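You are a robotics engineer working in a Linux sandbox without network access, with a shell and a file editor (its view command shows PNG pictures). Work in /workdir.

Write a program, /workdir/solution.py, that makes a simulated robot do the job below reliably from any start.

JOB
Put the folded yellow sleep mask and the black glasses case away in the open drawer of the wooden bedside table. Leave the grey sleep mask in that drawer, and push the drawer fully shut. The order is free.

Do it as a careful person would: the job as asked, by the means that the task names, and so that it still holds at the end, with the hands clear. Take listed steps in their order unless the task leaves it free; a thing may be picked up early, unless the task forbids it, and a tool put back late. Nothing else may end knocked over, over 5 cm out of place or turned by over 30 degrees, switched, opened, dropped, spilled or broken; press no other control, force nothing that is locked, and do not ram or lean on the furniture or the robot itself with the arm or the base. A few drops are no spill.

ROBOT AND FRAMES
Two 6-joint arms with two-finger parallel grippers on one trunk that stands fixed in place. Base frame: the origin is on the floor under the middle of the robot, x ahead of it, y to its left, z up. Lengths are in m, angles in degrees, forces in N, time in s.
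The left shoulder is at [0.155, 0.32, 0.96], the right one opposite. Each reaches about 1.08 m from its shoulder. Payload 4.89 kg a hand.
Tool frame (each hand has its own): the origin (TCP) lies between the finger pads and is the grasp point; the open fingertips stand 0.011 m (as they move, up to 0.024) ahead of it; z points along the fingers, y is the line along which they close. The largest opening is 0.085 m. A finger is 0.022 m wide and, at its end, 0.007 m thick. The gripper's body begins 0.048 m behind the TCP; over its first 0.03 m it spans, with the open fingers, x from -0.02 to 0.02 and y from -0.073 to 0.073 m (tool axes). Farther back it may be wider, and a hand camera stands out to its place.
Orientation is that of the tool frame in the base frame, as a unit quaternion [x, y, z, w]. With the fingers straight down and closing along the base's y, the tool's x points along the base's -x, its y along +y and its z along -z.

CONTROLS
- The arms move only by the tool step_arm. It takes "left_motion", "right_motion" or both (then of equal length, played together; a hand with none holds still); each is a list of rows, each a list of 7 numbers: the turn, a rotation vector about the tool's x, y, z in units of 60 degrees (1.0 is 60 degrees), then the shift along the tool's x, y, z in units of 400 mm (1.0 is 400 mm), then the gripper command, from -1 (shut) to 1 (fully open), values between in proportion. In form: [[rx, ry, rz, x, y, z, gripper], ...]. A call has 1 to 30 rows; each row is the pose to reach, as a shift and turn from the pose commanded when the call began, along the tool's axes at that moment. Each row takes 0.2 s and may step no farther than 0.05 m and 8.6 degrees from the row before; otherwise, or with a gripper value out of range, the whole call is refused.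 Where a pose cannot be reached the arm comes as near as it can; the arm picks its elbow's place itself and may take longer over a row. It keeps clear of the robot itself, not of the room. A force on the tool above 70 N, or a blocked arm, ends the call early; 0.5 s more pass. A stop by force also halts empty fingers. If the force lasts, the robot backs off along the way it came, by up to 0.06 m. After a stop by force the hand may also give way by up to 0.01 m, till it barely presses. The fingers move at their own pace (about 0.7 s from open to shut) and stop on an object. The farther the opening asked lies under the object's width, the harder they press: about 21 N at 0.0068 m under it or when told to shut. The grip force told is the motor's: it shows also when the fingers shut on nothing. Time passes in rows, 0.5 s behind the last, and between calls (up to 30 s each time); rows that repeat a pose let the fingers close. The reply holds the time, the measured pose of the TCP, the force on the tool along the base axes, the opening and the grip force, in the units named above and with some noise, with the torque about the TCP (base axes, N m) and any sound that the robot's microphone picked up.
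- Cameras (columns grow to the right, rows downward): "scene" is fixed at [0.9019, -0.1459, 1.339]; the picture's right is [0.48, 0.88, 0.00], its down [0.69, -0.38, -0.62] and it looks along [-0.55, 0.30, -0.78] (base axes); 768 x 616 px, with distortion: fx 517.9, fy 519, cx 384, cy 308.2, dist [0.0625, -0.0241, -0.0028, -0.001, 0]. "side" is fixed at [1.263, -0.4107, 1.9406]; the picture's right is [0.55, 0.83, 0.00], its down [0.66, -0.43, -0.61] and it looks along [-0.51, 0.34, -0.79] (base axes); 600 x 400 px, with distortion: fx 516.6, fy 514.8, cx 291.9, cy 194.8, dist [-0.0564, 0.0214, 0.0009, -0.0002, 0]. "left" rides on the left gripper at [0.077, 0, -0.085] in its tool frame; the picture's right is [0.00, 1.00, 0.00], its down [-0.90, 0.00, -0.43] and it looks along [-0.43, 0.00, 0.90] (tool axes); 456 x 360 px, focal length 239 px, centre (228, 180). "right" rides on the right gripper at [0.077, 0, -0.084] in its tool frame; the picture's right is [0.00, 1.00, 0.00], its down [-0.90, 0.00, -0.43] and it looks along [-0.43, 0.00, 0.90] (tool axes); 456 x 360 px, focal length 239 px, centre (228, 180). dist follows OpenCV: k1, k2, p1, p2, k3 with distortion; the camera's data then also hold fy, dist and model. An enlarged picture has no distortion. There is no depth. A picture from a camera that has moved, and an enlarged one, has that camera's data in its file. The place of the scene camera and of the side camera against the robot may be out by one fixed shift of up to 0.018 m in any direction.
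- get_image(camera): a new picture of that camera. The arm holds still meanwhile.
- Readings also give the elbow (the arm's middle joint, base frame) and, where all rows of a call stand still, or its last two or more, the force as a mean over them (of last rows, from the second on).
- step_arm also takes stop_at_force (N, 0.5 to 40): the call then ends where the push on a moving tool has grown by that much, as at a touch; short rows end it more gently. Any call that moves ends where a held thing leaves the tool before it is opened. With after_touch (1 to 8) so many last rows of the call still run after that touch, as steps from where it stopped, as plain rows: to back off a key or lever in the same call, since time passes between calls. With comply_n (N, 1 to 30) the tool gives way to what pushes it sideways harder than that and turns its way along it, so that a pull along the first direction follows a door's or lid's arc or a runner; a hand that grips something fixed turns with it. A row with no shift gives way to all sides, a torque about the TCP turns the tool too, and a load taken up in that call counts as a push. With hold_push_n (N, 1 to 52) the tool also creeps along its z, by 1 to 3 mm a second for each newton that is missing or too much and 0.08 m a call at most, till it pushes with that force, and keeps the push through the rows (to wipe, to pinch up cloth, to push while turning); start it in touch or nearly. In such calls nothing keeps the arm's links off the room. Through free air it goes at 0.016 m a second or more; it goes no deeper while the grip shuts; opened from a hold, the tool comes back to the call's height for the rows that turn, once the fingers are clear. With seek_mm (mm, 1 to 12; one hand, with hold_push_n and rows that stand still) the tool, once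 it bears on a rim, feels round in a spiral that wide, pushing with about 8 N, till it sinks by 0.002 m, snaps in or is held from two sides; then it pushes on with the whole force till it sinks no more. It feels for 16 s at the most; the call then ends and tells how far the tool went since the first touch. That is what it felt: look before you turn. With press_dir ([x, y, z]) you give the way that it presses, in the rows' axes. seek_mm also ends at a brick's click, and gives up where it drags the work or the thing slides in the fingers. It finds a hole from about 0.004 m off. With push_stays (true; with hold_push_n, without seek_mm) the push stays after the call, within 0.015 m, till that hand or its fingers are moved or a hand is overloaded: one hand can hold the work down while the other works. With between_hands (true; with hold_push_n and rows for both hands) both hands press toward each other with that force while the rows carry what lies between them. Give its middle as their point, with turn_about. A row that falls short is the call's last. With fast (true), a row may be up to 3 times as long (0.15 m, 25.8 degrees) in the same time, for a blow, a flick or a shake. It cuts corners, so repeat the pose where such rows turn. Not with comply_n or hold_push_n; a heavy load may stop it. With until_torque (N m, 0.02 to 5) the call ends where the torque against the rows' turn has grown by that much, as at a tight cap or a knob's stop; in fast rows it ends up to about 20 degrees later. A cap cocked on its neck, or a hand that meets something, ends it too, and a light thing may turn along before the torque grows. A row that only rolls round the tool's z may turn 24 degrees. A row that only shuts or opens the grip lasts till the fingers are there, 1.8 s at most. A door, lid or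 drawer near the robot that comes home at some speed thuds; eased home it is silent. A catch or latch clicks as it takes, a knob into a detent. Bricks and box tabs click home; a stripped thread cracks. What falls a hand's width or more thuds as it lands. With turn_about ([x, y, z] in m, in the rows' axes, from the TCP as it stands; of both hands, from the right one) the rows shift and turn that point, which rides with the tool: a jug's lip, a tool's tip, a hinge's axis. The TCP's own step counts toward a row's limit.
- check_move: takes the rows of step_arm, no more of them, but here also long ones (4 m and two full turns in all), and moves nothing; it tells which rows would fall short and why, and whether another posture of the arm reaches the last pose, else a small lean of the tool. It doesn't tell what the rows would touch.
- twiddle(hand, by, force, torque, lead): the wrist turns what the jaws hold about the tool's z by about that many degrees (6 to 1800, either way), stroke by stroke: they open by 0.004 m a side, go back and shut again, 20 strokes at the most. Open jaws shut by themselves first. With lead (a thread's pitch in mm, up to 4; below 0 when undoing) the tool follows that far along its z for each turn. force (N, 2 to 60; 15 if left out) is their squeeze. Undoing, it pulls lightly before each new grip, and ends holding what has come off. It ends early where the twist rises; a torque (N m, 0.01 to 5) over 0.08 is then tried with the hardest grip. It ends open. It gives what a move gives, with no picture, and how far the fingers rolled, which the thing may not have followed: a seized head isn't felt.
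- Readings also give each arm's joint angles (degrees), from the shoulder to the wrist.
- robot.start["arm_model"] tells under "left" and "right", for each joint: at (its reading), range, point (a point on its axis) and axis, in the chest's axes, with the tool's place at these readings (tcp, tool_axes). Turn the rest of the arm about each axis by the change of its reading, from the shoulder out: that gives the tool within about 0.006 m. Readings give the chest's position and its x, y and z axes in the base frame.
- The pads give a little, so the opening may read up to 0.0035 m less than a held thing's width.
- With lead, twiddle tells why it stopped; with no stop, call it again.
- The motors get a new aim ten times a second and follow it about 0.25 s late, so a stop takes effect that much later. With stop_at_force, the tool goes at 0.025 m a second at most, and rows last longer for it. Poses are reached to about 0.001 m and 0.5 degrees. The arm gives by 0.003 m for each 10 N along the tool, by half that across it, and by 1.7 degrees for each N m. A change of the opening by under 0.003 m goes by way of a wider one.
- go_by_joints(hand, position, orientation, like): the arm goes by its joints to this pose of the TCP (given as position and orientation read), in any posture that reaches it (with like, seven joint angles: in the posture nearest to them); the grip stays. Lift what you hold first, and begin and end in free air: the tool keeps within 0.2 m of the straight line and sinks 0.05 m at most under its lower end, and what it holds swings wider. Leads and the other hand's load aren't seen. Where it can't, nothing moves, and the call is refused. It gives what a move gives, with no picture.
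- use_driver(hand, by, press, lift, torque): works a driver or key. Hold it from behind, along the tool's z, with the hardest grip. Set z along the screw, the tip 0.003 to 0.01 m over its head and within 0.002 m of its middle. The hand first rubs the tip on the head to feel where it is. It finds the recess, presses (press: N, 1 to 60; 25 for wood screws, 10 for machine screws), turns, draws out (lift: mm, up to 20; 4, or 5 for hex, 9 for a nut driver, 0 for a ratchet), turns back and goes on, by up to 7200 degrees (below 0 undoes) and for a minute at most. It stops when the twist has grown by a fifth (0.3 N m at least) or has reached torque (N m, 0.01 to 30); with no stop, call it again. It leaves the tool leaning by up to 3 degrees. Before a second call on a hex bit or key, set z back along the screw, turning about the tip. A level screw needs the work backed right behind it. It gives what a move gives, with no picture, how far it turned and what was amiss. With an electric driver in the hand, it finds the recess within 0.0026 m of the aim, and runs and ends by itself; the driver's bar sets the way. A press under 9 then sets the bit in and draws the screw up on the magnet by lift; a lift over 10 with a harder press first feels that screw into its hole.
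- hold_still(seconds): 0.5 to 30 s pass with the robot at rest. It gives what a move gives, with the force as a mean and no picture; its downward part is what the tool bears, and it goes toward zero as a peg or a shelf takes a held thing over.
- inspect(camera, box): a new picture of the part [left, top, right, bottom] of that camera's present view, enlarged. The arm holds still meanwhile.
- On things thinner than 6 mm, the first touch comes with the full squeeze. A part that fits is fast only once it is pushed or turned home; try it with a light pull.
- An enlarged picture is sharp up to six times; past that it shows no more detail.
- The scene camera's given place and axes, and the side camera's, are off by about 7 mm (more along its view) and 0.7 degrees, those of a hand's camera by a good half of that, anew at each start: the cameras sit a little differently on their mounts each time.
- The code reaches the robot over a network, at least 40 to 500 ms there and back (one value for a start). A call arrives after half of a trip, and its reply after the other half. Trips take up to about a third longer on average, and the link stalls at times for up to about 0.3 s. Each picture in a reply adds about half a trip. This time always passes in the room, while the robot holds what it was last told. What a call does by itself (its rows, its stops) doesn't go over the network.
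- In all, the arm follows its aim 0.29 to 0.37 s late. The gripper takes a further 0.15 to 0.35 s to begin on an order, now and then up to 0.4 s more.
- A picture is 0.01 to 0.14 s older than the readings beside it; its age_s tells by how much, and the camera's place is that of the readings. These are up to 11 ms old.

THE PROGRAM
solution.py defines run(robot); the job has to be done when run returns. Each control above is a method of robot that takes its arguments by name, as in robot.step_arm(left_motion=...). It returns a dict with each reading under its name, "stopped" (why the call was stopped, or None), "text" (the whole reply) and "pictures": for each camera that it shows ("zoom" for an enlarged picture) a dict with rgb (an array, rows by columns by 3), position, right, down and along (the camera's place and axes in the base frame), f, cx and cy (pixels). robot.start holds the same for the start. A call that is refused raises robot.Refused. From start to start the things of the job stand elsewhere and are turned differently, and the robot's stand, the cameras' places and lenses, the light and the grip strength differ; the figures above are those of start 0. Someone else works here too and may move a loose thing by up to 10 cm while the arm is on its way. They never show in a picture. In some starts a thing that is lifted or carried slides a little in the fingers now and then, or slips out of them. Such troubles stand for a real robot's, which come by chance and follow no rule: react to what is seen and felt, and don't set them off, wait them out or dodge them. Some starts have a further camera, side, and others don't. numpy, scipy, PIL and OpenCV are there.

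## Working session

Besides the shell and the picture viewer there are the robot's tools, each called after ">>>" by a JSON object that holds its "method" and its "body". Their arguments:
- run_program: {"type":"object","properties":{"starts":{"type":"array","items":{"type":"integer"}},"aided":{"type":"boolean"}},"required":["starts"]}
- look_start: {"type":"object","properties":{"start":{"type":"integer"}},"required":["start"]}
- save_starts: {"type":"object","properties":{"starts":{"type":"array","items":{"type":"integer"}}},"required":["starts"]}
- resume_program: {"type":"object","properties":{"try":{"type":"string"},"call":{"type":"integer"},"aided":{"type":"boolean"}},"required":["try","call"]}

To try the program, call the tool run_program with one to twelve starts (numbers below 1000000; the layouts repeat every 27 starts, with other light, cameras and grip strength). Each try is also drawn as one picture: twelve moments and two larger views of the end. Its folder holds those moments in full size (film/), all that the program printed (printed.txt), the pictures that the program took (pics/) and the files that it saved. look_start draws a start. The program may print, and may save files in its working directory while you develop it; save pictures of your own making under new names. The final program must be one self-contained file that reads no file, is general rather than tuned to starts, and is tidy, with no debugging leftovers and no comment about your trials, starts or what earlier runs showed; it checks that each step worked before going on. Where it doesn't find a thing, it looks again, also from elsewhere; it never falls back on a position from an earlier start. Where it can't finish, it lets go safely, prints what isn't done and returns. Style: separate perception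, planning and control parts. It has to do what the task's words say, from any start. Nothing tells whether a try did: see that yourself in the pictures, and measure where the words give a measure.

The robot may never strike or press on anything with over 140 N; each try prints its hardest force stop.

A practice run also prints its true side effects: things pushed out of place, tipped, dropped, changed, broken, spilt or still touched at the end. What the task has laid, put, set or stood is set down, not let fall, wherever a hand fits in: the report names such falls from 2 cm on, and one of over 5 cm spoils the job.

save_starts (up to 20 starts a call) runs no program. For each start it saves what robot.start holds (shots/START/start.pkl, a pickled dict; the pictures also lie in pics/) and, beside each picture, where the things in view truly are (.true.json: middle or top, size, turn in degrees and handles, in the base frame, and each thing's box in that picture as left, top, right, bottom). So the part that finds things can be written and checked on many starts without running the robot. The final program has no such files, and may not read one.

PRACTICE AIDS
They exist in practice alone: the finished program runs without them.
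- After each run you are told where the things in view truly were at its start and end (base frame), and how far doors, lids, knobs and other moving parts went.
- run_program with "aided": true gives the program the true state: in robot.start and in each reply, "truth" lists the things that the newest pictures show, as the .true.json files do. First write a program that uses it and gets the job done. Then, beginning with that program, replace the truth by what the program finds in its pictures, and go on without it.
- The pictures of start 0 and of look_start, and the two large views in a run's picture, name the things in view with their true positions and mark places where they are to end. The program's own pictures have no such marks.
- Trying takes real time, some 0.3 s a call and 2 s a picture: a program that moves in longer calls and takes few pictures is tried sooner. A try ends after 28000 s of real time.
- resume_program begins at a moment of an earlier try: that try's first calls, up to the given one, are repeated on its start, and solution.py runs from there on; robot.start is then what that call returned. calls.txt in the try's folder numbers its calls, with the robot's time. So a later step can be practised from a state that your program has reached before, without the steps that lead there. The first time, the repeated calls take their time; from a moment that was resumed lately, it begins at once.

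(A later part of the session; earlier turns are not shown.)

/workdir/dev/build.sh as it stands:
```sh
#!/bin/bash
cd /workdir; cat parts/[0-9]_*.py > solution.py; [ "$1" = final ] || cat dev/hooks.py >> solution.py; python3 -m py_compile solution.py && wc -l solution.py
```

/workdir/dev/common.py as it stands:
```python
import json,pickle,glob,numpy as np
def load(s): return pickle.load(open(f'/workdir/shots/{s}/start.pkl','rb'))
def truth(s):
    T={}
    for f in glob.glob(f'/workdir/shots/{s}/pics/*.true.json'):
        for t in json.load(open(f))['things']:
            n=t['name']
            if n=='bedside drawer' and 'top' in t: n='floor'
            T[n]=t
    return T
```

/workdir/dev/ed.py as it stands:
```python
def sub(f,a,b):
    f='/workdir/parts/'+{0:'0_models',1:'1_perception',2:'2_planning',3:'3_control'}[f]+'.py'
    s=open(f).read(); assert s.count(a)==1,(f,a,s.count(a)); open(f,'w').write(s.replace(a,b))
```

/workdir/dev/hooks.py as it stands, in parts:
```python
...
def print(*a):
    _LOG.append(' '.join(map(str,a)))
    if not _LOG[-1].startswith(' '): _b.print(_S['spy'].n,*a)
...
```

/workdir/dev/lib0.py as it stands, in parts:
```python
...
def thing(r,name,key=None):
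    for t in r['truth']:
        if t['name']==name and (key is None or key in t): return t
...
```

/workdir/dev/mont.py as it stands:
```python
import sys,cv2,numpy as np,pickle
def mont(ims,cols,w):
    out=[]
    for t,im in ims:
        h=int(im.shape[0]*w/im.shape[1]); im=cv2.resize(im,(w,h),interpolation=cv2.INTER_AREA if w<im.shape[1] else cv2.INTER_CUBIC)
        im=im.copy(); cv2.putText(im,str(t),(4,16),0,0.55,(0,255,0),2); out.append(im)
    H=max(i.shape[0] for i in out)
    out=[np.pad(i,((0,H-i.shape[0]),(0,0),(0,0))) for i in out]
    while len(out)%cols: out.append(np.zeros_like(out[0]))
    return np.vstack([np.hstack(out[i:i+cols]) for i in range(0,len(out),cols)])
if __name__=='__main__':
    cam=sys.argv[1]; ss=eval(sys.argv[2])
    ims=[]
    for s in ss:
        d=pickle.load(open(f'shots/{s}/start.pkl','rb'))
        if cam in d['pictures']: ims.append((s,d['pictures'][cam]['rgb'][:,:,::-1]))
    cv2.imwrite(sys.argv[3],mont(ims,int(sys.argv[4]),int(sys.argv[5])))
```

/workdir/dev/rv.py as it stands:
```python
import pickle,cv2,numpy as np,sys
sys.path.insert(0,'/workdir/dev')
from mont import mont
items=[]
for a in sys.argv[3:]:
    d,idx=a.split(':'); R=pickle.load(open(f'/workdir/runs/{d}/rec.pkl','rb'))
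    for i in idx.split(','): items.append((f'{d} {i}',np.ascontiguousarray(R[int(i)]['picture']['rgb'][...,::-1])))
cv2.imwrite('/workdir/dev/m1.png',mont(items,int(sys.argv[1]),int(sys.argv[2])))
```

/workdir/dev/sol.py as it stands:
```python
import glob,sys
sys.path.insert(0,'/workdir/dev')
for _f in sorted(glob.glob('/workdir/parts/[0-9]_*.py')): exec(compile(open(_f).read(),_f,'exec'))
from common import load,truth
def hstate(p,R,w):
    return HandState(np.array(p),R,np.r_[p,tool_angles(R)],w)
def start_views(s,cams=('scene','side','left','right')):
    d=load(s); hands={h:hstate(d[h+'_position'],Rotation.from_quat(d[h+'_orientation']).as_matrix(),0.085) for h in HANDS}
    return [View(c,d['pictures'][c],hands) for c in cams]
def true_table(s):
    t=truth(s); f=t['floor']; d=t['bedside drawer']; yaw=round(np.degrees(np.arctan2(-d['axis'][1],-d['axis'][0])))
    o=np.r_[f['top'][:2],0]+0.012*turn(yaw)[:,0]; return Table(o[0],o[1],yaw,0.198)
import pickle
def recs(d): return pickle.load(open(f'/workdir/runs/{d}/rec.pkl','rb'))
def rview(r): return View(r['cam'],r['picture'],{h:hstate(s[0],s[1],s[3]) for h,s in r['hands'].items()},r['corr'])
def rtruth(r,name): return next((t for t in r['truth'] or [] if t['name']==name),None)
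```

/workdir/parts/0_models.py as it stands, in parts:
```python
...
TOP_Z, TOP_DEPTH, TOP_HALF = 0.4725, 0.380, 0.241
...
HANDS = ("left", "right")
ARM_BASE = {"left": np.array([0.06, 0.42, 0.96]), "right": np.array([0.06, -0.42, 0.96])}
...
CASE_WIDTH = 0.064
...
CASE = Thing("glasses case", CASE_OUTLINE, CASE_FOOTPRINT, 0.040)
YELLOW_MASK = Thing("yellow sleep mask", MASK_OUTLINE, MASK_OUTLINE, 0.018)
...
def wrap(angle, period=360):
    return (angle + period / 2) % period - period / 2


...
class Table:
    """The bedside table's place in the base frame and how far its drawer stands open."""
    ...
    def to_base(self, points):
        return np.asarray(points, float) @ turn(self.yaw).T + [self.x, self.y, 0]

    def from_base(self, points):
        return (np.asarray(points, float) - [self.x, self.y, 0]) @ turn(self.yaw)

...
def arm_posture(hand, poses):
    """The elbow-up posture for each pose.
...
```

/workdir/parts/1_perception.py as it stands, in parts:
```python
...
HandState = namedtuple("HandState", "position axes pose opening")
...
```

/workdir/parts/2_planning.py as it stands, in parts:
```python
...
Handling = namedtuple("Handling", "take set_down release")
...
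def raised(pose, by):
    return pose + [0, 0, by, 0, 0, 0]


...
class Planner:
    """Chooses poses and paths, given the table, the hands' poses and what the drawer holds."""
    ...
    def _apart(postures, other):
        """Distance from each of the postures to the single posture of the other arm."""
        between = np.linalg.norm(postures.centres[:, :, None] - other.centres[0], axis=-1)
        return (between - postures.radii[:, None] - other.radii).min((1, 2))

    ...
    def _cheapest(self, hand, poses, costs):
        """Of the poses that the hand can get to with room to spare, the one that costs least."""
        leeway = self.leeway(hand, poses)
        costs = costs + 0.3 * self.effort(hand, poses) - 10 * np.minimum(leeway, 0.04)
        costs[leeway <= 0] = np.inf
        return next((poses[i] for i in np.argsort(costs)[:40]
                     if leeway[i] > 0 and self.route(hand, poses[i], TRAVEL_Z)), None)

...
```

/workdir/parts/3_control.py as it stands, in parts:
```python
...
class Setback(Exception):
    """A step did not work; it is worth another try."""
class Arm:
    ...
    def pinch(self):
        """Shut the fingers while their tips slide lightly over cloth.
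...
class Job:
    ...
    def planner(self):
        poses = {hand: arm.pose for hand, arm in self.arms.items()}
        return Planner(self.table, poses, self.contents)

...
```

>>> {"method": "resume_program", "body": {"try": "023_start23", "call": 59, "aided": true}}

```text
start 23: the program ran to its end; ended at 392 s after 102 calls; force stops 0; side effects: the machine was left at fault (strap fault mask yellow); picture: runs/038_start23/film.png
truly, at the start (base frame, m): yellow sleep mask middle [0.506, -0.169, 0.498]; bedside drawer top [0.476, 0.329, 0.307], turned -45.0 degrees; glasses case middle [0.608, 0.614, 0.493], turned -133.0 degrees; bedside drawer middle [0.458, 0.311, 0.338], slid to 0.198 (shut 0.0, open 0.27)
truly, at the end (base frame, m): yellow sleep mask middle [0.5, -0.161, 0.506]; bedside drawer top [0.432, 0.285, 0.307], turned -45.0 degrees; glasses case middle [0.434, 0.181, 0.327], turned 171.0 degrees; bedside drawer middle [0.414, 0.267, 0.338], slid to 0.2605 (shut 0.0, open 0.27)
truly, parts that move: bedside drawer slides from 0 (shut) to 270 (open) mm: 198 at the start, 198 to 260.5 on the way, 260.5 at the end
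in hand [-17.4  -0.8  10.8] top 0.507
pinched w 0.0172 g 3.4 z 0.5190 mask in hand [-17.5  -0.   10.1] top 0.536
lifted w 0.0167 g 1.8 z 0.5527 mask in hand [-17.3  -0.3  10.8] top 0.57
carried w 0.0167 g 2.4 z 0.5548 mask in hand [-16.3  -0.9  11.9] top 0.572
after w 0.0699 g 0.1 z 0.5794 mask in hand [-15.1   0.7  81.5] top 0.51
before w 0.0849 g 0.1 z 0.5794 mask in hand [-15.1   0.6  81.5] top 0.51
strap [-17.3  -1.1] 160.6
seated w 0.0850 g 0.9 z 0.5065 mask in hand [-16.8  -1.6  10.5] top 0.507
pinched w 0.0152 g 3.7 z 0.5194 mask in hand [-17.8   0.4   9.3] top 0.538
lifted w 0.0148 g 3.6 z 0.5534 mask in hand [-16.9  -0.2  10.3] top 0.572
carried w 0.0148 g 3.2 z 0.5540 mask in hand [-17.2  -0.4  11. ] top 0.572
after w 0.0703 g 0.1 z 0.5803 mask in hand [-17.4   0.7  82.3] top 0.511
before w 0.0850 g 0.0 z 0.5802 mask in hand [-17.8   0.3  82. ] top 0.511
strap [-16.6  -2.7] 164.6
seated w 0.0850 g 1.3 z 0.5065 mask in hand [-16.2   3.8   9.5] top 0.508
pinched w 0.0173 g 1.2 z 0.5195 mask in hand [-16.1   2.2   9.5] top 0.541
lifted w 0.0142 g 5.2 z 0.5527 mask in hand [-16.3   2.1  10.7] top 0.575
carried w 0.0139 g 4.3 z 0.5544 mask in hand [-16.3   3.1  10.4] top 0.577
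after w 0.0702 g 0.1 z 0.5797 mask in hand [-16.3   3.4  81.7] top 0.513
before w 0.0850 g 0.0 z 0.5797 mask in hand [-16.3   3.4  81.7] top 0.513
strap [-19.1  -2.8] 169.7
seated w 0.0850 g 0.2 z 0.5062 mask in hand [-18.5  -4.8   9.3] top 0.51
pinched w 0.0155 g 5.5 z 0.5191 mask in hand [-18.9   1.5   9.2] top 0.541
lifted w 0.0155 g 4.6 z 0.5531 mask in hand [-18.2   1.4  11.2] top 0.575
carried w 0.0149 g 3.6 z 0.5525 mask in hand [-18.6   1.   10.6] top 0.575
after w 0.0696 g 0.1 z 0.5788 mask in hand [-17.    0.6  71.9] top 0.535
before w 0.0849 g 0.0 z 0.5786 mask in hand [-17.1   0.5  71.7] top 0.535
strap [-1.3 -9.4] 180.3
seated w 0.0850 g 0.8 z 0.5035 mask in hand [-5.4 15.1 -0.4] top 0.53
pinched w 0.0148 g 5.3 z 0.5165 mask in hand [-7.6  1.1  5.5] top 0.545
lifted w 0.0148 g 4.0 z 0.5490 mask in hand [-7.6  1.7  5. ] top 0.578
carried w 0.0146 g 4.0 z 0.5515 mask in hand [-7.4  0.7  5.5] top 0.579
after w 0.0700 g 0.2 z 0.5769 mask in hand [-4.2 -5.5 70.9] top 0.533
empty w 0.0178 g 0.1 z 0.5768 mask in hand [-4.1 -5.5 70.8] top 0.533
empty w 0.0178 g 0.0 z 0.5768 mask in hand [-4.1 -5.5 70.8] top 0.533
empty w 0.0149 g 0.0 z 0.5768 mask in hand [-4.1 -5.5 70.8] top 0.533
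empty w 0.0149 g 0.0 z 0.5768 mask in hand [-4.1 -5.5 70.8] top 0.533
sounds []
102 cpu 12 s
```

```bash
cd /workdir/dev; python3 - <<'EOF'
from ed import sub
sub(3,'''        self.state = HandState(position, axes, self.pose, self.opening)
''','''        self.state = HandState(position, axes, self.pose, self.opening)
        self.feels_load = self.opening > 0.003 and reply[f"{self.hand}_grip_force"] > 0.5
''')
sub(3,'''        if self.load and (self.opening < 0.003 or "left the tool" in (reply["stopped"] or "")):
''','''        if self.load and not self.feels_load and "left the tool" in (reply["stopped"] or ""):
''')
sub(3,'''        """Shut the fingers while their tips slide lightly over cloth.

        The call is cut short whenever a tip loses touch for a moment; it then goes on from there.
        """
        self.aim, start = 0, self.state.position
        for _ in range(10):
            openings = np.maximum(self.opening - 0.0042 * np.r_[0, 0, 0:26], 0)
            openings = openings[:np.count_nonzero(openings) + 4]
''','''        """Draw the fingers together while their tips bear lightly on cloth.

        The call is cut short whenever a tip loses touch for a moment; it then goes on from there.
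        """
        self.aim, start = PINCH_OPENING, self.state.position
        for _ in range(10):
            openings = np.r_[[self.opening] * 2, self.opening:self.aim:-0.0042, [self.aim] * 5]
''')
sub(2,'''            YELLOW_MASK.name: Handling(0.0165, 0.032, 0.070)}
''','''            YELLOW_MASK.name: Handling(0.0165, 0.032, 0.070)}
PINCH_OPENING = 0.018   # holds the mask without squeezing its strap out of place
''')
sub(3,'''            held = -0.012 < arm.opening - CASE_WIDTH < 0.012
        else:
            arm.pinch()
            held = 0.003 < arm.opening < 0.03
        if not held:
''','''        else:
            arm.pinch()
        if abs(arm.opening - (CASE_WIDTH if thing is CASE else PINCH_OPENING)) > 0.012:
''')
sub(3,'''0.035))], 0.01)
        place =''','''0.035))], 0.01)
        arm.check_load()
        place =''')
sub(3,'''CARRY_Z))
        if not self.lower''','''CARRY_Z))
        arm.check_load()
        if not self.lower''')
sub(3,'''    def move(self, goals''','''    def check_load(self):
        if not self.feels_load:
            raise Setback(f"the {self.load.thing.name} is not felt in the fingers")

    def move(self, goals''')
sub(3,'''        arm.move([raised(arm.pose, 0.01), raised(goal, 0.01)], 0.01)
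''','''        arm.move([raised(arm.pose, 0.01), raised(goal, 0.01)], 0.01)
        arm.check_load()
''')
EOF
cd ..; dev/build.sh
```

```text
1454 solution.py
```

>>> {"method": "run_program", "body": {"starts": [25,23,24,28,22,6], "aided": true}}

```text
start 25: the program ran to its end; ended at 284 s after 83 calls; force stops 0; side effects: none; picture: runs/039_start25/film.png
truly, at the start (base frame, m): yellow sleep mask middle [0.506, -0.169, 0.498]; bedside drawer top [0.476, 0.329, 0.307], turned -45.0 degrees; glasses case middle [0.751, 0.436, 0.493], turned -129.0 degrees; bedside drawer middle [0.458, 0.311, 0.338], slid to 0.198 (shut 0.0, open 0.27)
truly, at the end (base frame, m): yellow sleep mask middle [0.628, 0.484, 0.315]; glasses case middle [0.63, 0.375, 0.327], turned 175.0 degrees; bedside drawer middle [0.598, 0.451, 0.338], slid to 0.0 (shut 0.0, open 0.27); grey sleep mask middle [0.499, 0.458, 0.315]
truly, parts that move: bedside drawer slides from 0 (shut) to 270 (open) mm: 198 at the start, -0 to 260.1 on the way, 0 at the end
sounds []
83 cpu 64 s

start 23: the program ran to its end; ended at 281 s after 84 calls; force stops 0; side effects: none; picture: runs/039_start23/film.png
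truly, at the start (base frame, m): yellow sleep mask middle [0.506, -0.169, 0.498]; bedside drawer top [0.476, 0.329, 0.307], turned -45.0 degrees; glasses case middle [0.608, 0.614, 0.493], turned -133.0 degrees; bedside drawer middle [0.458, 0.311, 0.338], slid to 0.198 (shut 0.0, open 0.27)
truly, at the end (base frame, m): yellow sleep mask middle [0.629, 0.458, 0.315]; glasses case middle [0.621, 0.35, 0.327], turned 170.0 degrees; bedside drawer middle [0.598, 0.451, 0.338], slid to 0.0 (shut 0.0, open 0.27); grey sleep mask middle [0.499, 0.458, 0.315]
truly, parts that move: bedside drawer slides from 0 (shut) to 270 (open) mm: 198 at the start, -0 to 260.3 on the way, 0 at the end
sounds []
84 cpu 63 s

start 24: the program ran to its end; ended at 313 s after 83 calls; force stops 0; side effects: none; picture: runs/039_start24/film.png
truly, at the start (base frame, m): yellow sleep mask middle [0.506, -0.169, 0.498]; bedside drawer top [0.476, 0.329, 0.307], turned -45.0 degrees; glasses case middle [0.52, 0.412, 0.493], turned -11.0 degrees; bedside drawer middle [0.458, 0.311, 0.338], slid to 0.198 (shut 0.0, open 0.27)
truly, at the end (base frame, m): yellow sleep mask middle [0.639, 0.455, 0.315]; glasses case middle [0.63, 0.35, 0.327], turned -171.0 degrees; bedside drawer middle [0.598, 0.451, 0.338], slid to 0.0 (shut 0.0, open 0.27); grey sleep mask middle [0.499, 0.458, 0.315]
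truly, parts that move: bedside drawer slides from 0 (shut) to 270 (open) mm: 198 at the start, -0 to 259.8 on the way, 0 at the end
sounds []
83 cpu 65 s

start 28: the program ran to its end; ended at 293 s after 89 calls; force stops 0; side effects: none; picture: runs/039_start28/film.png
truly, at the start (base frame, m): yellow sleep mask middle [0.506, -0.24, 0.498]; bedside drawer top [0.476, 0.258, 0.307], turned -45.0 degrees; glasses case middle [0.69, 0.259, 0.493], turned -161.0 degrees; bedside drawer middle [0.458, 0.24, 0.338], slid to 0.198 (shut 0.0, open 0.27)
truly, at the end (base frame, m): yellow sleep mask middle [0.631, 0.39, 0.315]; glasses case middle [0.624, 0.277, 0.327], turned 170.0 degrees; bedside drawer middle [0.598, 0.38, 0.338], slid to 0.0 (shut 0.0, open 0.27); grey sleep mask middle [0.499, 0.387, 0.315]
truly, parts that move: bedside drawer slides from 0 (shut) to 270 (open) mm: 198 at the start, -0 to 260 on the way, 0 at the end
sounds []
89 cpu 70 s

start 22: the program ran to its end; ended at 291 s after 83 calls; force stops 0; side effects: none; picture: runs/039_start22/film.png
truly, at the start (base frame, m): yellow sleep mask middle [0.506, -0.169, 0.498]; bedside drawer top [0.476, 0.329, 0.307], turned -45.0 degrees; glasses case middle [0.739, 0.406, 0.493], turned 0.0 degrees; bedside drawer middle [0.458, 0.311, 0.338], slid to 0.198 (shut 0.0, open 0.27)
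truly, at the end (base frame, m): yellow sleep mask middle [0.622, 0.469, 0.315]; glasses case middle [0.618, 0.361, 0.327], turned -9.0 degrees; bedside drawer middle [0.598, 0.451, 0.338], slid to 0.0 (shut 0.0, open 0.27); grey sleep mask middle [0.499, 0.458, 0.315]
truly, parts that move: bedside drawer slides from 0 (shut) to 270 (open) mm: 198 at the start, -0 to 260.8 on the way, 0 at the end
sounds []
83 cpu 65 s

start 6: the program ran to its end; ended at 279 s after 95 calls; force stops 0; side effects: none; picture: runs/039_start6/film.png
truly, at the start (base frame, m): yellow sleep mask middle [0.338, -0.277, 0.498]; bedside drawer top [0.67, 0.096, 0.307], turned -90.0 degrees; glasses case middle [0.882, -0.01, 0.493], turned -123.0 degrees; bedside drawer middle [0.644, 0.096, 0.338], slid to 0.198 (shut 0.0, open 0.27)
truly, at the end (base frame, m): yellow sleep mask middle [0.883, 0.092, 0.315]; glasses case middle [0.805, 0.014, 0.327], turned 125.0 degrees; bedside drawer middle [0.842, 0.096, 0.338], slid to 0.0 (shut 0.0, open 0.27); grey sleep mask middle [0.776, 0.171, 0.315]
truly, parts that move: bedside drawer slides from 0 (shut) to 270 (open) mm: 198 at the start, -0 to 262 on the way, 0 at the end
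sounds ['[93] thud']
95 cpu 69 s
```

```bash
cd /workdir; for d in runs/039_*; do echo $d $(grep -E "w=0.01[5-9]" $d/log.txt | grep -oE "g=[0-9.]+" | tr '\n' ' '); done; tail -8 runs/039_start6/log.txt; sed -n 20,48p runs/039_start28/log.txt
```

```text
runs/039_start22 g=2.5 g=2.7 g=1.9 g=1.3 g=1.9 g=1.7 g=2.1
runs/039_start23 g=3.6 g=2.1 g=2.1 g=1.8 g=2.0 g=2.1 g=2.2
runs/039_start24 g=2.4 g=1.3 g=0.6 g=1.1 g=1.1 g=1.6 g=1.3
runs/039_start25 g=2.9 g=1.9 g=1.7 g=1.3 g=0.9 g=2.2 g=2.2
runs/039_start28 g=2.7 g=2.1 g=2.2 g=2.0 g=1.5 g=1.9 g=2.3
runs/039_start6 g=2.6 g=1.1 g=1.7 g=0.9 g=1.7 g=1.0
   [88] 251.6 r n=15  T=[-0.2793, -0.0577, 0.4606] w=0.0002 g=16.9 F=[0.1, -0.2, 0.8]  
   [89] 254.9 r n=13 {'stop': 5} T=[-0.2773, -0.0613, 0.4112] w=0.0002 g=16.3 F=[0.5, 0.4, 0.6]  
   [90] 259.4 r n=19 {'stop': 20} T=[-0.193, -0.0595, 0.4094] w=0.0002 g=12.3 F=[-4.8, 0.0, -0.7]  
   [91] 263.9 r n=19 {'stop': 20} T=[-0.104, -0.0584, 0.4085] w=0.0002 g=16.9 F=[-3.6, -1.4, 0.2]  
   [92] 268.4 r n=19 {'stop': 20} T=[-0.023, -0.0588, 0.4082] w=0.0002 g=11.5 F=[-4.3, 0.7, -0.3]  
   [93] 273.5 r n=22 {'stop': 10} T=[-0.0107, -0.0591, 0.4093] w=0.0002 g=11.4 F=[-6.3, 0.4, 0.7]  ['heard: thud']
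   [94] 275.8 r n=22 {'stop': 10} T=[-0.0109, -0.059, 0.4092] w=0.0002 g=17.0 F=[-0.6, 0.0, -1.0] stopped in row 9 (right hand): touch; the commande 
   [95] 279.1 r n=13  T=[-0.0413, -0.0571, 0.58] w=0.0002 g=16.9 F=[0.0, -1.1, 0.4]  
  find 6 glasses case 0.53 [-0.1463, 0.06, 0.307, 162.0, 0.0] TRUE [0.1405, -0.1515, 0.493] yaw 154.3 tilt 1 z [0.472, 0.514]
  find 6 grey sleep mask 0.91 [-0.1503, 0.076, 0.307, 182.0, 0.0] 
  find 10 glasses case 0.66 [0.14, -0.153, 0.4725, 156.0, 0.0] TRUE [0.1405, -0.1515, 0.493] yaw 154.3 tilt 1 z [0.472, 0.514]
  find 10 glasses case 0.80 [0.144, -0.153, 0.4725, 156.0, 0.0] TRUE [0.1405, -0.1515, 0.493] yaw 154.3 tilt 1 z [0.472, 0.514]
  find 10 glasses case 0.68 [0.104, -0.169, 0.4725, 168.0, 0.0] TRUE [0.1405, -0.1515, 0.493] yaw 154.3 tilt 1 z [0.472, 0.514]
   [25] 75.6 r n=13  T=[-0.3495, -0.3227, 0.823] w=0.0848 g=0.0 F=[-0.3, -0.7, -0.4]  
   [26] 78.8 r n=12  T=[-0.6245, -0.5313, 0.878] w=0.0848 g=0.1 F=[-0.5, -0.5, 1.0]  
   [27] 83.9 l n=21  T=[-0.0148, 0.0015, 0.6703] w=0.0855 g=0.0 F=[-0.1, -0.8, -0.2]  
  measure_table 11 ([0.4846, 0.2651, 45.0383, 0.2581], [1.2, 1.2, -2.1, -0.8, 1.0, 1.0], ('err', [-0.5, 1.9]))
  find 11 glasses case 0.53 [-0.1446, 0.058, 0.307, 158.0, 0.0] TRUE [0.1408, -0.1496, 0.493] yaw 154.0 tilt 1 z [0.472, 0.514]
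  find 11 grey sleep mask 0.93 [-0.1486, 0.076, 0.307, 182.0, 0.0] TRUE [-0.1638, 0.0762, 0.315] yaw False tilt None z 0.327
   [29] 95.4 l n=10  T=[0.1436, -0.1535, 0.5902] w=0.0855 g=0.1 F=[-0.3, -0.2, -0.1]  
  find 12 glasses case 0.97 [0.144, -0.153, 0.4725, 154.0, 0.0] TRUE [0.1408, -0.1496, 0.493] yaw 154.0 tilt 1 z [0.472, 0.514]
  measure_case [0.1433, -0.1517, 0.4725, 154.9396, 0.0]
  loop -1.0
   [31] 98.0 l n=5  T=[0.1459, -0.1476, 0.5386] w=0.0855 g=0.1 F=[0.3, 0.3, 0.4]  
  find 13 glasses case 0.91 [0.2073, -0.1637, 0.4725, 154.0, 0.0] TRUE [0.2002, -0.1595, 0.493] yaw 153.0 tilt 0 z [0.473, 0.513]
  measure_case [0.2072, -0.1627, 0.4725, 155.2442, 0.0]
  loop -1.0
   [33] 100.6 l n=5  T=[0.1461, -0.1477, 0.5877] w=0.0855 g=0.0 F=[1.2, -0.4, -0.9]  
   [34] 104.0 l n=6  T=[0.2091, -0.1586, 0.5895] w=0.0855 g=0.1 F=[1.0, -0.5, 0.2]  
  find 14 glasses case 0.97 [0.2052, -0.1627, 0.4725, 154.0, 0.0] TRUE [0.2002, -0.1595, 0.493] yaw 153.0 tilt 0 z [0.473, 0.513]
  measure_case [0.2029, -0.1608, 0.4725, 152.9073, 0.0]
  loop -1.0
   [36] 106.6 l n=5  T=[0.2051, -0.1561, 0.5395] w=0.0855 g=0.0 F=[0.1, 0.3, 0.0]  
  find 15 glasses case 0.97 [0.2049, -0.1628, 0.4725, 154.0, 0.0] TRUE [0.2002, -0.1595, 0.493] yaw 153.0 tilt 0 z [0.473, 0.513]
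  measure_case [0.203, -0.1605, 0.4725, 154.1248, 0.0]
  loop -1.0
   [38] 108.9 l n=3  T=[0.2052, -0.1561, 0.539] w=0.0855 g=0.0 F=[0.4, -0.1, 0.6]  
```

View /workdir/runs/039_start25/film.png

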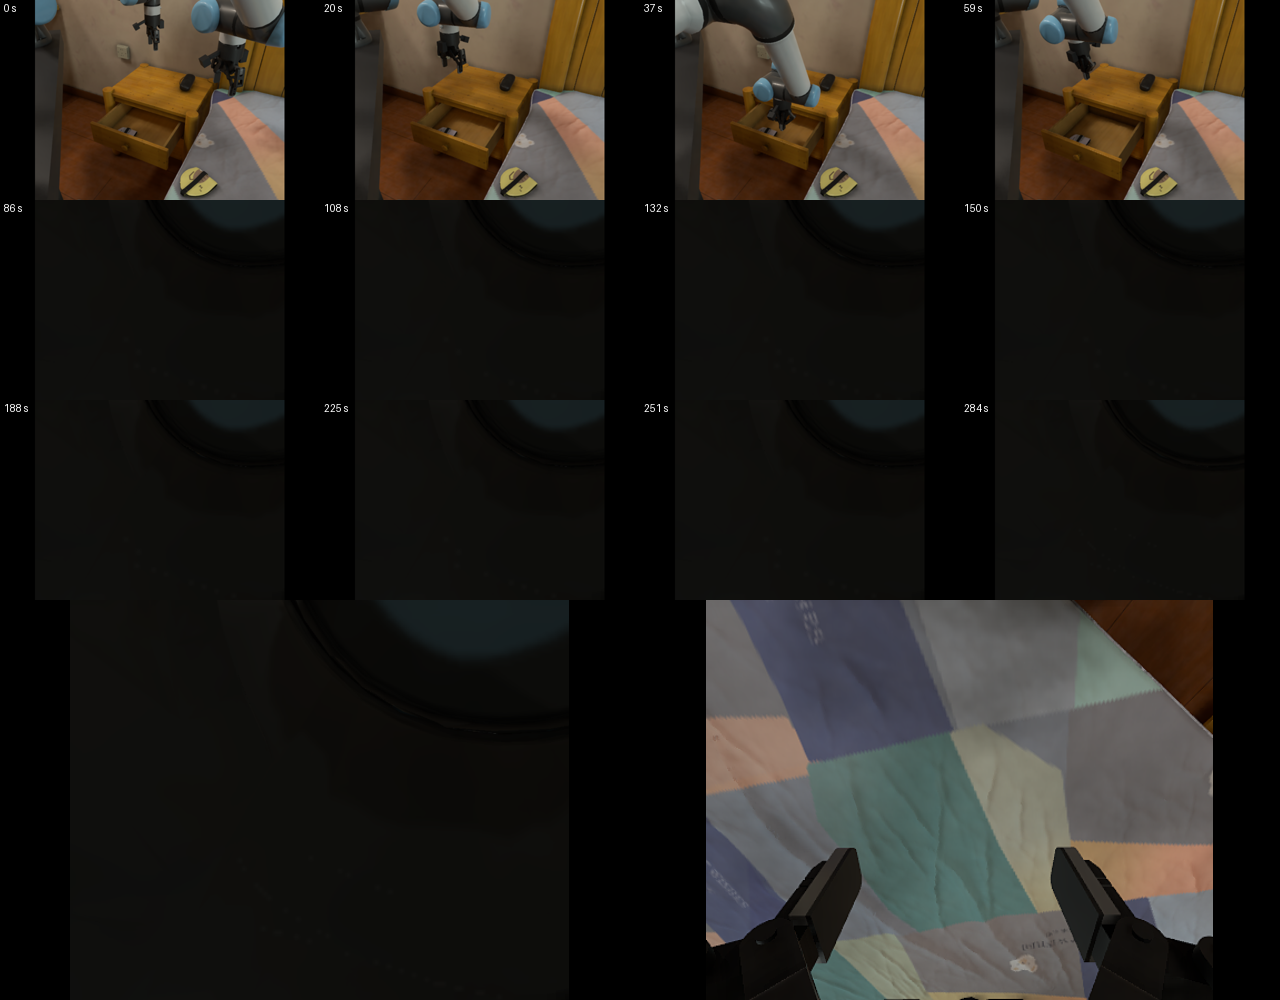

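```bash
cd /workdir; python3 dev/rv.py 4 400 039_start25:0,3,6,9,15,18,22,-1 2>&1 | tail -1; ls runs/039_start25/pics | tr '\n' ' '
```

```text
000_left.json 000_left.png 000_right.json 000_right.png 000_scene.json 000_scene.png 000_side.json 000_side.png 001_scene.json 001_scene.png 002_right.json 002_right.png 003_left.json 003_left.png 004_side.json 004_side.png 010_right.json 010_right.png 026_right.json 026_right.png 027_scene.json 027_scene.png 028_right.json 028_right.png 029_left.json 029_left.png 030_side.json 030_side.png 036_left.json 036_left.png 039_left.json 039_left.png 041_left.json 041_left.png 045_left.json 045_left.png 064_left.json 064_left.png 065_scene.json 065_scene.png 066_right.json 066_right.png 067_left.json 067_left.png 068_side.json 068_side.png 072_left.json 072_left.png 074_left.json 074_left.png 078_left.json 078_left.png 096_left.json 096_left.png 
```

View /workdir/dev/m1.png

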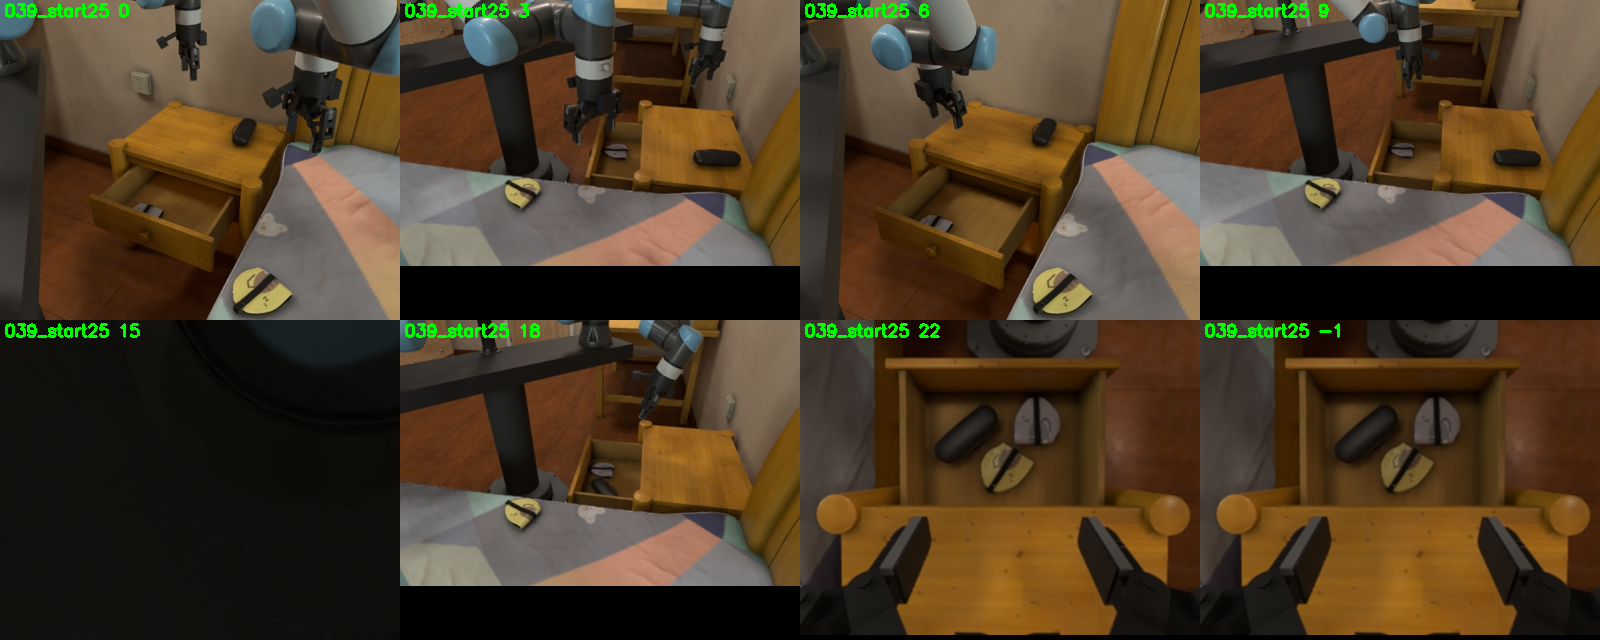

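```bash
cd /workdir/dev; cat > t_cam.py <<'EOF'
from sol import *
import glob,os
for d in sorted(glob.glob('/workdir/runs/'+sys.argv[1])):
    d=os.path.basename(d)
    try: R=recs(d)
    except Exception: continue
    T=Table(*R[-1]['table']); out=[]
    for cam in ('scene','side'):
        p=next((r['picture']['position'] for r in R if r['cam']==cam),None)
        if p is None: continue
        dist=[min((np.linalg.norm(a.centres[0]-p,axis=1)-a.radii).min() for a in [arm_posture(h,s[2]) for h,s in r['hands'].items()]) for r in R]
        out.append('%s base %s table %s start %.2f min %.2f'%(cam,np.round(p,2),np.round(T.from_base(p),2),dist[0],min(dist)))
    print(d,*out)
EOF
python3 t_cam.py '02[23]_*'; python3 t_cam.py '039_*'
```

```text
022_start0 scene base [ 0.9  -0.15  1.34] table [-0.05 -0.64  1.34] start 0.47 min 0.47 side base [ 1.26 -0.41  1.94] table [ 0.02 -1.08  1.94] start 1.14 min 1.12
022_start10 scene base [ 0.74 -0.53  1.08] table [-0.44 -0.79  1.08] start 0.38 min 0.26 side base [ 0.08 -0.85  1.28] table [-1.13 -0.55  1.28] start 0.56 min 0.33
022_start11 scene base [0.09 0.68 1.18] table [-0.04  0.52  1.18] start 0.17 min 0.01 side base [ 0.86 -0.21  1.26] table [-0.13 -0.65  1.26] start 0.36 min 0.36
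022_start13 scene base [ 1.01 -0.71  1.36] table [-0.31 -1.06  1.36] start 0.76 min 0.61 side base [ 0.3  -0.61  1.14] table [-0.75 -0.48  1.14] start 0.31 min 0.00
022_start14 scene base [ 0.27 -0.48  1.24] table [-0.68 -0.38  1.24] start 0.11 min 0.06 side base [ 1.18 -0.52  1.36] table [-0.06 -1.04  1.36] start 0.66 min 0.66
022_start15 scene base [ 0.24 -1.03  1.22] table [-1.04 -0.68  1.22] start 0.65 min 0.37 side base [ 1.09 -0.41  1.04] table [-0.01 -0.85  1.04] start 0.42 min 0.42
022_start17 scene base [0.1  0.54 1.29] table [-0.08  0.47  1.29] start 0.11 min 0.02 side base [ 0.86 -0.22  1.27] table [-0.08 -0.6   1.27] start 0.35 min 0.35
022_start18 scene base [0.04 0.8  1.16] table [0.01 0.65 1.16] start 0.25 min 0.05 side base [ 0.27 -0.46  1.29] table [-0.72 -0.41  1.29] start 0.14 min 0.06
023_start16 scene base [ 0.98 -0.4   1.  ] table [-0.17 -0.88  1.  ] start 0.45 min 0.45 side base [ 1.46 -0.85  1.37] table [-0.15 -1.53  1.37] start 1.15 min 1.06
023_start19 scene base [ 0.19 -0.63  0.99] table [-0.89 -0.37  0.99] start 0.32 min 0.13 side base [ 1.04 -0.49  0.99] table [-0.19 -0.87  0.99] start 0.43 min 0.43
023_start20 scene base [ 0.89 -0.25  1.22] table [-0.08 -0.66  1.22] start 0.38 min 0.38 side base [ 0.29 -0.51  1.22] table [-0.68 -0.41  1.22] start 0.15 min 0.05
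023_start22 scene base [ 0.89 -0.44  1.12] table [-0.26 -0.84  1.12] start 0.44 min 0.42 side base [ 1.21 -0.9   1.62] table [-0.36 -1.39  1.62] start 1.11 min 0.97
023_start23 scene base [ 0.37 -0.55  1.18] table [-0.71 -0.55  1.18] start 0.26 min 0.05 side base [ 0.93 -0.39  1.18] table [-0.19 -0.83  1.18] start 0.45 min 0.45
023_start24 scene base [ 0.89 -0.4   1.17] table [-0.23 -0.81  1.17] start 0.43 min 0.43 side base [ 1.36 -0.92  1.47] table [-0.27 -1.51  1.47] start 1.18 min 1.04
023_start25 scene base [ 0.25 -0.57  1.1 ] table [-0.8  -0.48  1.1 ] start 0.27 min -0.02 side base [ 1.08 -0.31  1.1 ] table [-0.04 -0.88  1.1 ] start 0.44 min 0.44
023_start26 scene base [ 0.43 -0.57  1.12] table [-0.67 -0.6   1.12] start 0.29 min 0.04 side base [ 1.05 -0.44  1.45] table [-0.15 -0.94  1.45] start 0.66 min 0.65
023_start27 scene base [ 0.93 -0.4   1.14] table [-0.21 -0.84  1.14] start 0.48 min 0.46 side base [ 0.36 -0.58  1.14] table [-0.73 -0.56  1.14] start 0.32 min 0.03
023_start28 scene base [ 0.97 -0.46  1.04] table [-0.17 -0.86  1.04] start 0.34 min 0.34 side base [ 0.44 -1.    1.17] table [-0.92 -0.87  1.17] start 0.63 min 0.41
023_start29 scene base [ 0.18 -0.54  1.12] table [-0.83 -0.35  1.12] start 0.24 min 0.03 side base [ 0.83 -0.81  1.33] table [-0.56 -1.01  1.33] start 0.69 min 0.51
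023_start5 scene base [ 0.36 -0.64  1.01] table [-0.78 -0.6   1.01] start 0.35 min 0.11 side base [ 1.07 -0.21  1.11] table [ 0.03 -0.8   1.11] start 0.41 min 0.41
039_start22 scene base [ 0.89 -0.44  1.12] table [-0.26 -0.84  1.12] start 0.44 min 0.42 side base [ 1.21 -0.9   1.62] table [-0.36 -1.39  1.62] start 1.11 min 0.97
039_start23 scene base [ 0.37 -0.55  1.18] table [-0.71 -0.55  1.18] start 0.26 min 0.05 side base [ 0.93 -0.39  1.18] table [-0.19 -0.83  1.18] start 0.45 min 0.45
039_start24 scene base [ 0.89 -0.4   1.17] table [-0.23 -0.81  1.17] start 0.43 min 0.43 side base [ 1.36 -0.92  1.47] table [-0.28 -1.51  1.47] start 1.18 min 1.04
039_start25 scene base [ 0.25 -0.57  1.1 ] table [-0.8  -0.48  1.1 ] start 0.27 min -0.02 side base [ 1.08 -0.31  1.1 ] table [-0.04 -0.88  1.1 ] start 0.44 min 0.44
039_start28 scene base [ 0.97 -0.46  1.04] table [-0.17 -0.85  1.04] start 0.34 min 0.34 side base [ 0.44 -1.    1.17] table [-0.92 -0.87  1.17] start 0.63 min 0.41
039_start6 scene base [ 0.18 -0.74  1.08] table [-0.5  -0.84  1.08] start 0.37 min 0.26 side base [0.24 0.77 1.08] table [-0.44  0.68  1.08] start 0.36 min 0.12
```

```bash
cd /workdir/dev; python3 - <<'EOF'
from ed import sub
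sub(2,'''    def rest(self, hand):
        """A pose in which this arm is out of the other's way; None if it has no way to one."""
''','''    def rest(self, hand, eyes):
        """A pose out of the other arm's way and, as far as can be, out of the view from `eyes`."""
''')
sub(2,'''        apart = [self._apart(busy, arm_posture(hand, pose)).min() for pose in poses]
        return self._cheapest(hand, poses, -10 * np.minimum(apart, 0.15))
''','''        apart = [self._apart(busy, arm_posture(hand, pose)).min() for pose in poses]
        sights = np.linspace(eyes, self.table.to_base([-0.1, -0.1, TOP_Z]), 20).reshape(-1, 3)
        arm = arm_posture(hand, poses)
        aside = np.linalg.norm(arm.centres - sights[:, None, None], axis=-1) - arm.radii
        costs = -10 * np.minimum(apart, 0.15) - 5 * np.minimum(aside.min((0, 2)), 0.15)
        return self._cheapest(hand, poses, costs)
''')
sub(2,"product(range(-80, 81, 10), (0.38, 0.48))","product(range(-120, 121, 10), (0.38, 0.48))")
sub(3,"        rest = self.planner.rest(other.hand)\n",'''        eyes = [picture["position"] for name, picture in self.robot.start["pictures"].items()
                if name not in HANDS]
        rest = self.planner.rest(other.hand, eyes)
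''')
sub(2,"PINCH_OPENING = 0.018","PINCH_OPENING = 0.016")
EOF
cat > t_rest.py <<'EOF'
from sol import *
import glob,os
for d in sorted(glob.glob('/workdir/runs/'+sys.argv[1])):
    d=os.path.basename(d)
    try: R=recs(d)
    except Exception: continue
    T=Table(*R[-1]['table']); eyes=[r['picture']['position'] for r in R[:4] if r['cam'] not in HANDS]; out=[]
    for h in HANDS:
        P=Planner(T,{k:s[2] for k,s in R[0]['hands'].items()},{})
        for e in ([[0,0,5.0]],eyes):
            p=P.rest(h,e)
            if p is None: out.append('None'); continue
            a=arm_posture(h,p); s=np.linspace(eyes,T.to_base([-0.1,-0.1,TOP_Z]),20).reshape(-1,3)
            out.append('%s %4.0f r%.2f clear %.2f'%(h[0],wrap(p[3]-180),np.hypot(*(p[:2]-ARM_BASE[h][:2])),(np.linalg.norm(a.centres[0]-s[:,None],axis=-1)-a.radii).min()))
    print(d,' | '.join(out))
EOF
python3 t_rest.py '02[23]_*'; python3 t_rest.py '039_start6'
```

```text
022_start0 l  120 r0.38 clear 0.60 | l  120 r0.38 clear 0.60 | r  -10 r0.48 clear 0.46 | r  -10 r0.48 clear 0.46
022_start10 l  120 r0.38 clear 0.60 | l  120 r0.38 clear 0.60 | r  -10 r0.48 clear 0.11 | r  -10 r0.48 clear 0.11
022_start11 l  120 r0.38 clear -0.00 | l  120 r0.38 clear -0.00 | r  -10 r0.48 clear 0.40 | r  -10 r0.48 clear 0.40
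022_start13 l  100 r0.38 clear 0.61 | l  100 r0.38 clear 0.61 | r  -20 r0.38 clear -0.01 | r -110 r0.48 clear 0.10
022_start14 l  100 r0.38 clear 0.59 | l  100 r0.38 clear 0.59 | r  -20 r0.48 clear 0.03 | r  -40 r0.38 clear 0.08
022_start15 l   80 r0.38 clear 0.63 | l   80 r0.38 clear 0.63 | r  -30 r0.48 clear 0.06 | r  -90 r0.38 clear 0.13
022_start17 l  100 r0.38 clear -0.03 | l  100 r0.38 clear -0.03 | r  -20 r0.48 clear 0.45 | r  -20 r0.48 clear 0.45
022_start18 l  120 r0.38 clear 0.03 | l  120 r0.38 clear 0.03 | r  -10 r0.48 clear 0.01 | r  -30 r0.38 clear 0.09
023_start16 l  120 r0.38 clear 0.62 | l  120 r0.38 clear 0.62 | r  -10 r0.48 clear 0.35 | r  -10 r0.48 clear 0.35
023_start19 l   80 r0.38 clear 0.61 | l   80 r0.38 clear 0.61 | r  -10 r0.38 clear 0.11 | r  -20 r0.48 clear 0.16
023_start20 l  100 r0.38 clear 0.59 | l  100 r0.38 clear 0.59 | r  -20 r0.38 clear 0.00 | r -120 r0.48 clear 0.11
023_start22 l  120 r0.38 clear 0.62 | l  120 r0.38 clear 0.62 | r  -10 r0.48 clear 0.27 | r  -10 r0.48 clear 0.27
023_start23 l  120 r0.38 clear 0.61 | l  120 r0.38 clear 0.61 | r  -10 r0.48 clear -0.02 | r -110 r0.48 clear 0.16
023_start24 l  120 r0.38 clear 0.62 | l  120 r0.38 clear 0.62 | r  -10 r0.48 clear 0.30 | r  -10 r0.48 clear 0.30
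023_start25 l  120 r0.38 clear 0.60 | l  120 r0.38 clear 0.60 | r  -10 r0.48 clear 0.06 | r  -40 r0.48 clear 0.08
023_start26 l  120 r0.38 clear 0.62 | l  120 r0.38 clear 0.62 | r  -10 r0.48 clear -0.00 | r  -60 r0.38 clear 0.17
023_start27 l  120 r0.38 clear 0.61 | l  120 r0.38 clear 0.61 | r  -10 r0.48 clear -0.02 | r  -60 r0.48 clear 0.13
023_start28 l  100 r0.38 clear 0.62 | l  100 r0.38 clear 0.62 | r  -20 r0.48 clear 0.01 | r  -70 r0.38 clear 0.20
023_start29 l  100 r0.38 clear 0.59 | l  100 r0.38 clear 0.59 | r  -10 r0.48 clear 0.09 | r  -10 r0.48 clear 0.09
023_start5 l  120 r0.38 clear 0.62 | l  120 r0.38 clear 0.62 | r  -10 r0.48 clear 0.08 | r  -70 r0.48 clear 0.14
039_start6 l   20 r0.48 clear 0.09 | l   90 r0.38 clear 0.12 | r    0 r0.48 clear 0.16 | r    0 r0.48 clear 0.16
```

```bash
cd /workdir/dev; python3 - <<'EOF'
from ed import sub
sub(2,"product(range(-120, 121, 10), (0.38, 0.48))","product(range(-80, 81, 10), (0.38, 0.48))")
EOF
python3 t_rest.py '023_*'; python3 t_rest.py '022_start1[13478]'; cat ../parts/3_control.py | sed -n 95,135p
```

```text
023_start16 l   80 r0.38 clear 0.56 | l   80 r0.38 clear 0.56 | r  -10 r0.48 clear 0.35 | r  -10 r0.48 clear 0.35
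023_start19 l   80 r0.38 clear 0.61 | l   80 r0.38 clear 0.61 | r  -10 r0.38 clear 0.11 | r  -20 r0.48 clear 0.16
023_start20 l   80 r0.38 clear 0.55 | l   80 r0.38 clear 0.55 | r  -20 r0.38 clear 0.00 | r  -40 r0.48 clear 0.08
023_start22 l   80 r0.38 clear 0.56 | l   80 r0.38 clear 0.56 | r  -10 r0.48 clear 0.27 | r  -10 r0.48 clear 0.27
023_start23 l   80 r0.38 clear 0.53 | l   80 r0.38 clear 0.53 | r  -10 r0.48 clear -0.02 | r  -70 r0.38 clear 0.13
023_start24 l   80 r0.38 clear 0.56 | l   80 r0.38 clear 0.56 | r  -10 r0.48 clear 0.30 | r  -10 r0.48 clear 0.30
023_start25 l   80 r0.38 clear 0.53 | l   80 r0.38 clear 0.53 | r  -10 r0.48 clear 0.06 | r  -40 r0.48 clear 0.08
023_start26 l   80 r0.38 clear 0.55 | l   80 r0.38 clear 0.55 | r  -10 r0.48 clear -0.00 | r  -60 r0.38 clear 0.17
023_start27 l   80 r0.38 clear 0.54 | l   80 r0.38 clear 0.54 | r  -10 r0.48 clear -0.02 | r  -60 r0.48 clear 0.13
023_start28 l   80 r0.38 clear 0.59 | l   80 r0.38 clear 0.59 | r  -20 r0.48 clear 0.01 | r  -70 r0.38 clear 0.20
023_start29 l   80 r0.38 clear 0.55 | l   80 r0.38 clear 0.55 | r  -10 r0.48 clear 0.09 | r  -10 r0.48 clear 0.09
023_start5 l   80 r0.38 clear 0.55 | l   80 r0.38 clear 0.55 | r  -10 r0.48 clear 0.08 | r  -70 r0.48 clear 0.14
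022_start11 l   80 r0.38 clear -0.00 | l  -20 r0.48 clear 0.23 | r  -10 r0.48 clear 0.40 | r  -10 r0.48 clear 0.40
022_start13 l   80 r0.38 clear 0.58 | l   80 r0.38 clear 0.58 | r  -20 r0.38 clear -0.01 | r  -70 r0.48 clear 0.08
022_start14 l   80 r0.38 clear 0.55 | l   80 r0.38 clear 0.55 | r  -20 r0.48 clear 0.03 | r  -40 r0.38 clear 0.08
022_start17 l   80 r0.38 clear -0.03 | l   80 r0.38 clear -0.03 | r  -20 r0.48 clear 0.45 | r  -20 r0.48 clear 0.45
022_start18 l   80 r0.38 clear 0.02 | l   80 r0.38 clear 0.02 | r  -10 r0.48 clear 0.01 | r  -30 r0.38 clear 0.09

class Job:
    """Carries out the steps and checks each of them."""

    PATIENCE = 12       # how many setbacks it takes to give up
    MOST_STEPS = 40

    def __init__(self, robot):
        self.robot = robot
        self.arms = {hand: Arm(robot, hand) for hand in HANDS}
        self.working = None         # the arm for which the other has made way
        self.table = None
        self.contents = {}          # name: (thing, spot) of what was last seen in the drawer
        self.drawer_seen_by = None  # the arm whose look into the drawer still holds
        self.shut = False
        self.setbacks = 0

    @property
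    def planner(self):
        poses = {hand: arm.pose for hand, arm in self.arms.items()}
        return Planner(self.table, poses, self.contents)

    # ---- Looking -----------------------------------------------------------------------

    def view(self, camera):
        picture = self.robot.get_image(camera=camera)["pictures"][camera]
        correction = self.arms[camera].correction if camera in HANDS else np.zeros(6)
        states = {hand: arm.state for hand, arm in self.arms.items()}
        return View(camera, picture, states, correction)

    def all_views(self):
        return [self.view(camera) for camera in self.robot.start["pictures"]]

    def survey(self):
        """Find the table; if it is not plain to see, draw the hands up and back for a new look."""
        table, score = find_table(self.all_views())
        if score > 0.6:
            self.table = table
            return
        for hand, arm in self.arms.items():
            inward = ARM_BASE[hand][:2] - arm.pose[:2]
```

```bash
cd /workdir/dev; python3 - <<'EOF'
from ed import sub
sub(2,"- 5 * np.minimum(aside.min((0, 2)), 0.15)","- 2 * np.minimum(aside.min((0, 2)), 0.12)")
EOF
python3 t_rest.py '023_*'; python3 t_rest.py '022_start1[13478]'; python3 t_rest.py '039_start6'
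```

```text
023_start16 l   80 r0.38 clear 0.56 | l   80 r0.38 clear 0.56 | r  -10 r0.48 clear 0.35 | r  -10 r0.48 clear 0.35
023_start19 l   80 r0.38 clear 0.61 | l   80 r0.38 clear 0.61 | r  -10 r0.38 clear 0.11 | r  -20 r0.48 clear 0.16
023_start20 l   80 r0.38 clear 0.55 | l   80 r0.38 clear 0.55 | r  -20 r0.38 clear 0.00 | r  -40 r0.48 clear 0.08
023_start22 l   80 r0.38 clear 0.56 | l   80 r0.38 clear 0.56 | r  -10 r0.48 clear 0.27 | r  -10 r0.48 clear 0.27
023_start23 l   80 r0.38 clear 0.53 | l   80 r0.38 clear 0.53 | r  -10 r0.48 clear -0.02 | r  -60 r0.38 clear 0.13
023_start24 l   80 r0.38 clear 0.56 | l   80 r0.38 clear 0.56 | r  -10 r0.48 clear 0.30 | r  -10 r0.48 clear 0.30
023_start25 l   80 r0.38 clear 0.53 | l   80 r0.38 clear 0.53 | r  -10 r0.48 clear 0.06 | r  -10 r0.48 clear 0.06
023_start26 l   80 r0.38 clear 0.55 | l   80 r0.38 clear 0.55 | r  -10 r0.48 clear -0.00 | r  -50 r0.38 clear 0.13
023_start27 l   80 r0.38 clear 0.54 | l   80 r0.38 clear 0.54 | r  -10 r0.48 clear -0.02 | r  -70 r0.38 clear 0.13
023_start28 l   80 r0.38 clear 0.59 | l   80 r0.38 clear 0.59 | r  -20 r0.48 clear 0.01 | r  -60 r0.38 clear 0.14
023_start29 l   80 r0.38 clear 0.55 | l   80 r0.38 clear 0.55 | r  -10 r0.48 clear 0.09 | r  -10 r0.48 clear 0.09
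023_start5 l   80 r0.38 clear 0.55 | l   80 r0.38 clear 0.55 | r  -10 r0.48 clear 0.08 | r  -10 r0.48 clear 0.08
022_start11 l   80 r0.38 clear -0.00 | l   80 r0.38 clear -0.00 | r  -10 r0.48 clear 0.40 | r  -10 r0.48 clear 0.40
022_start13 l   80 r0.38 clear 0.58 | l   80 r0.38 clear 0.58 | r  -20 r0.38 clear -0.01 | r  -60 r0.48 clear 0.08
022_start14 l   80 r0.38 clear 0.55 | l   80 r0.38 clear 0.55 | r  -20 r0.48 clear 0.03 | r  -30 r0.38 clear 0.07
022_start17 l   80 r0.38 clear -0.03 | l   80 r0.38 clear -0.03 | r  -20 r0.48 clear 0.45 | r  -20 r0.48 clear 0.45
022_start18 l   80 r0.38 clear 0.02 | l   80 r0.38 clear 0.02 | r  -10 r0.48 clear 0.01 | r  -30 r0.38 clear 0.09
039_start6 l   20 r0.48 clear 0.09 | l   20 r0.48 clear 0.09 | r    0 r0.48 clear 0.16 | r    0 r0.48 clear 0.16
```

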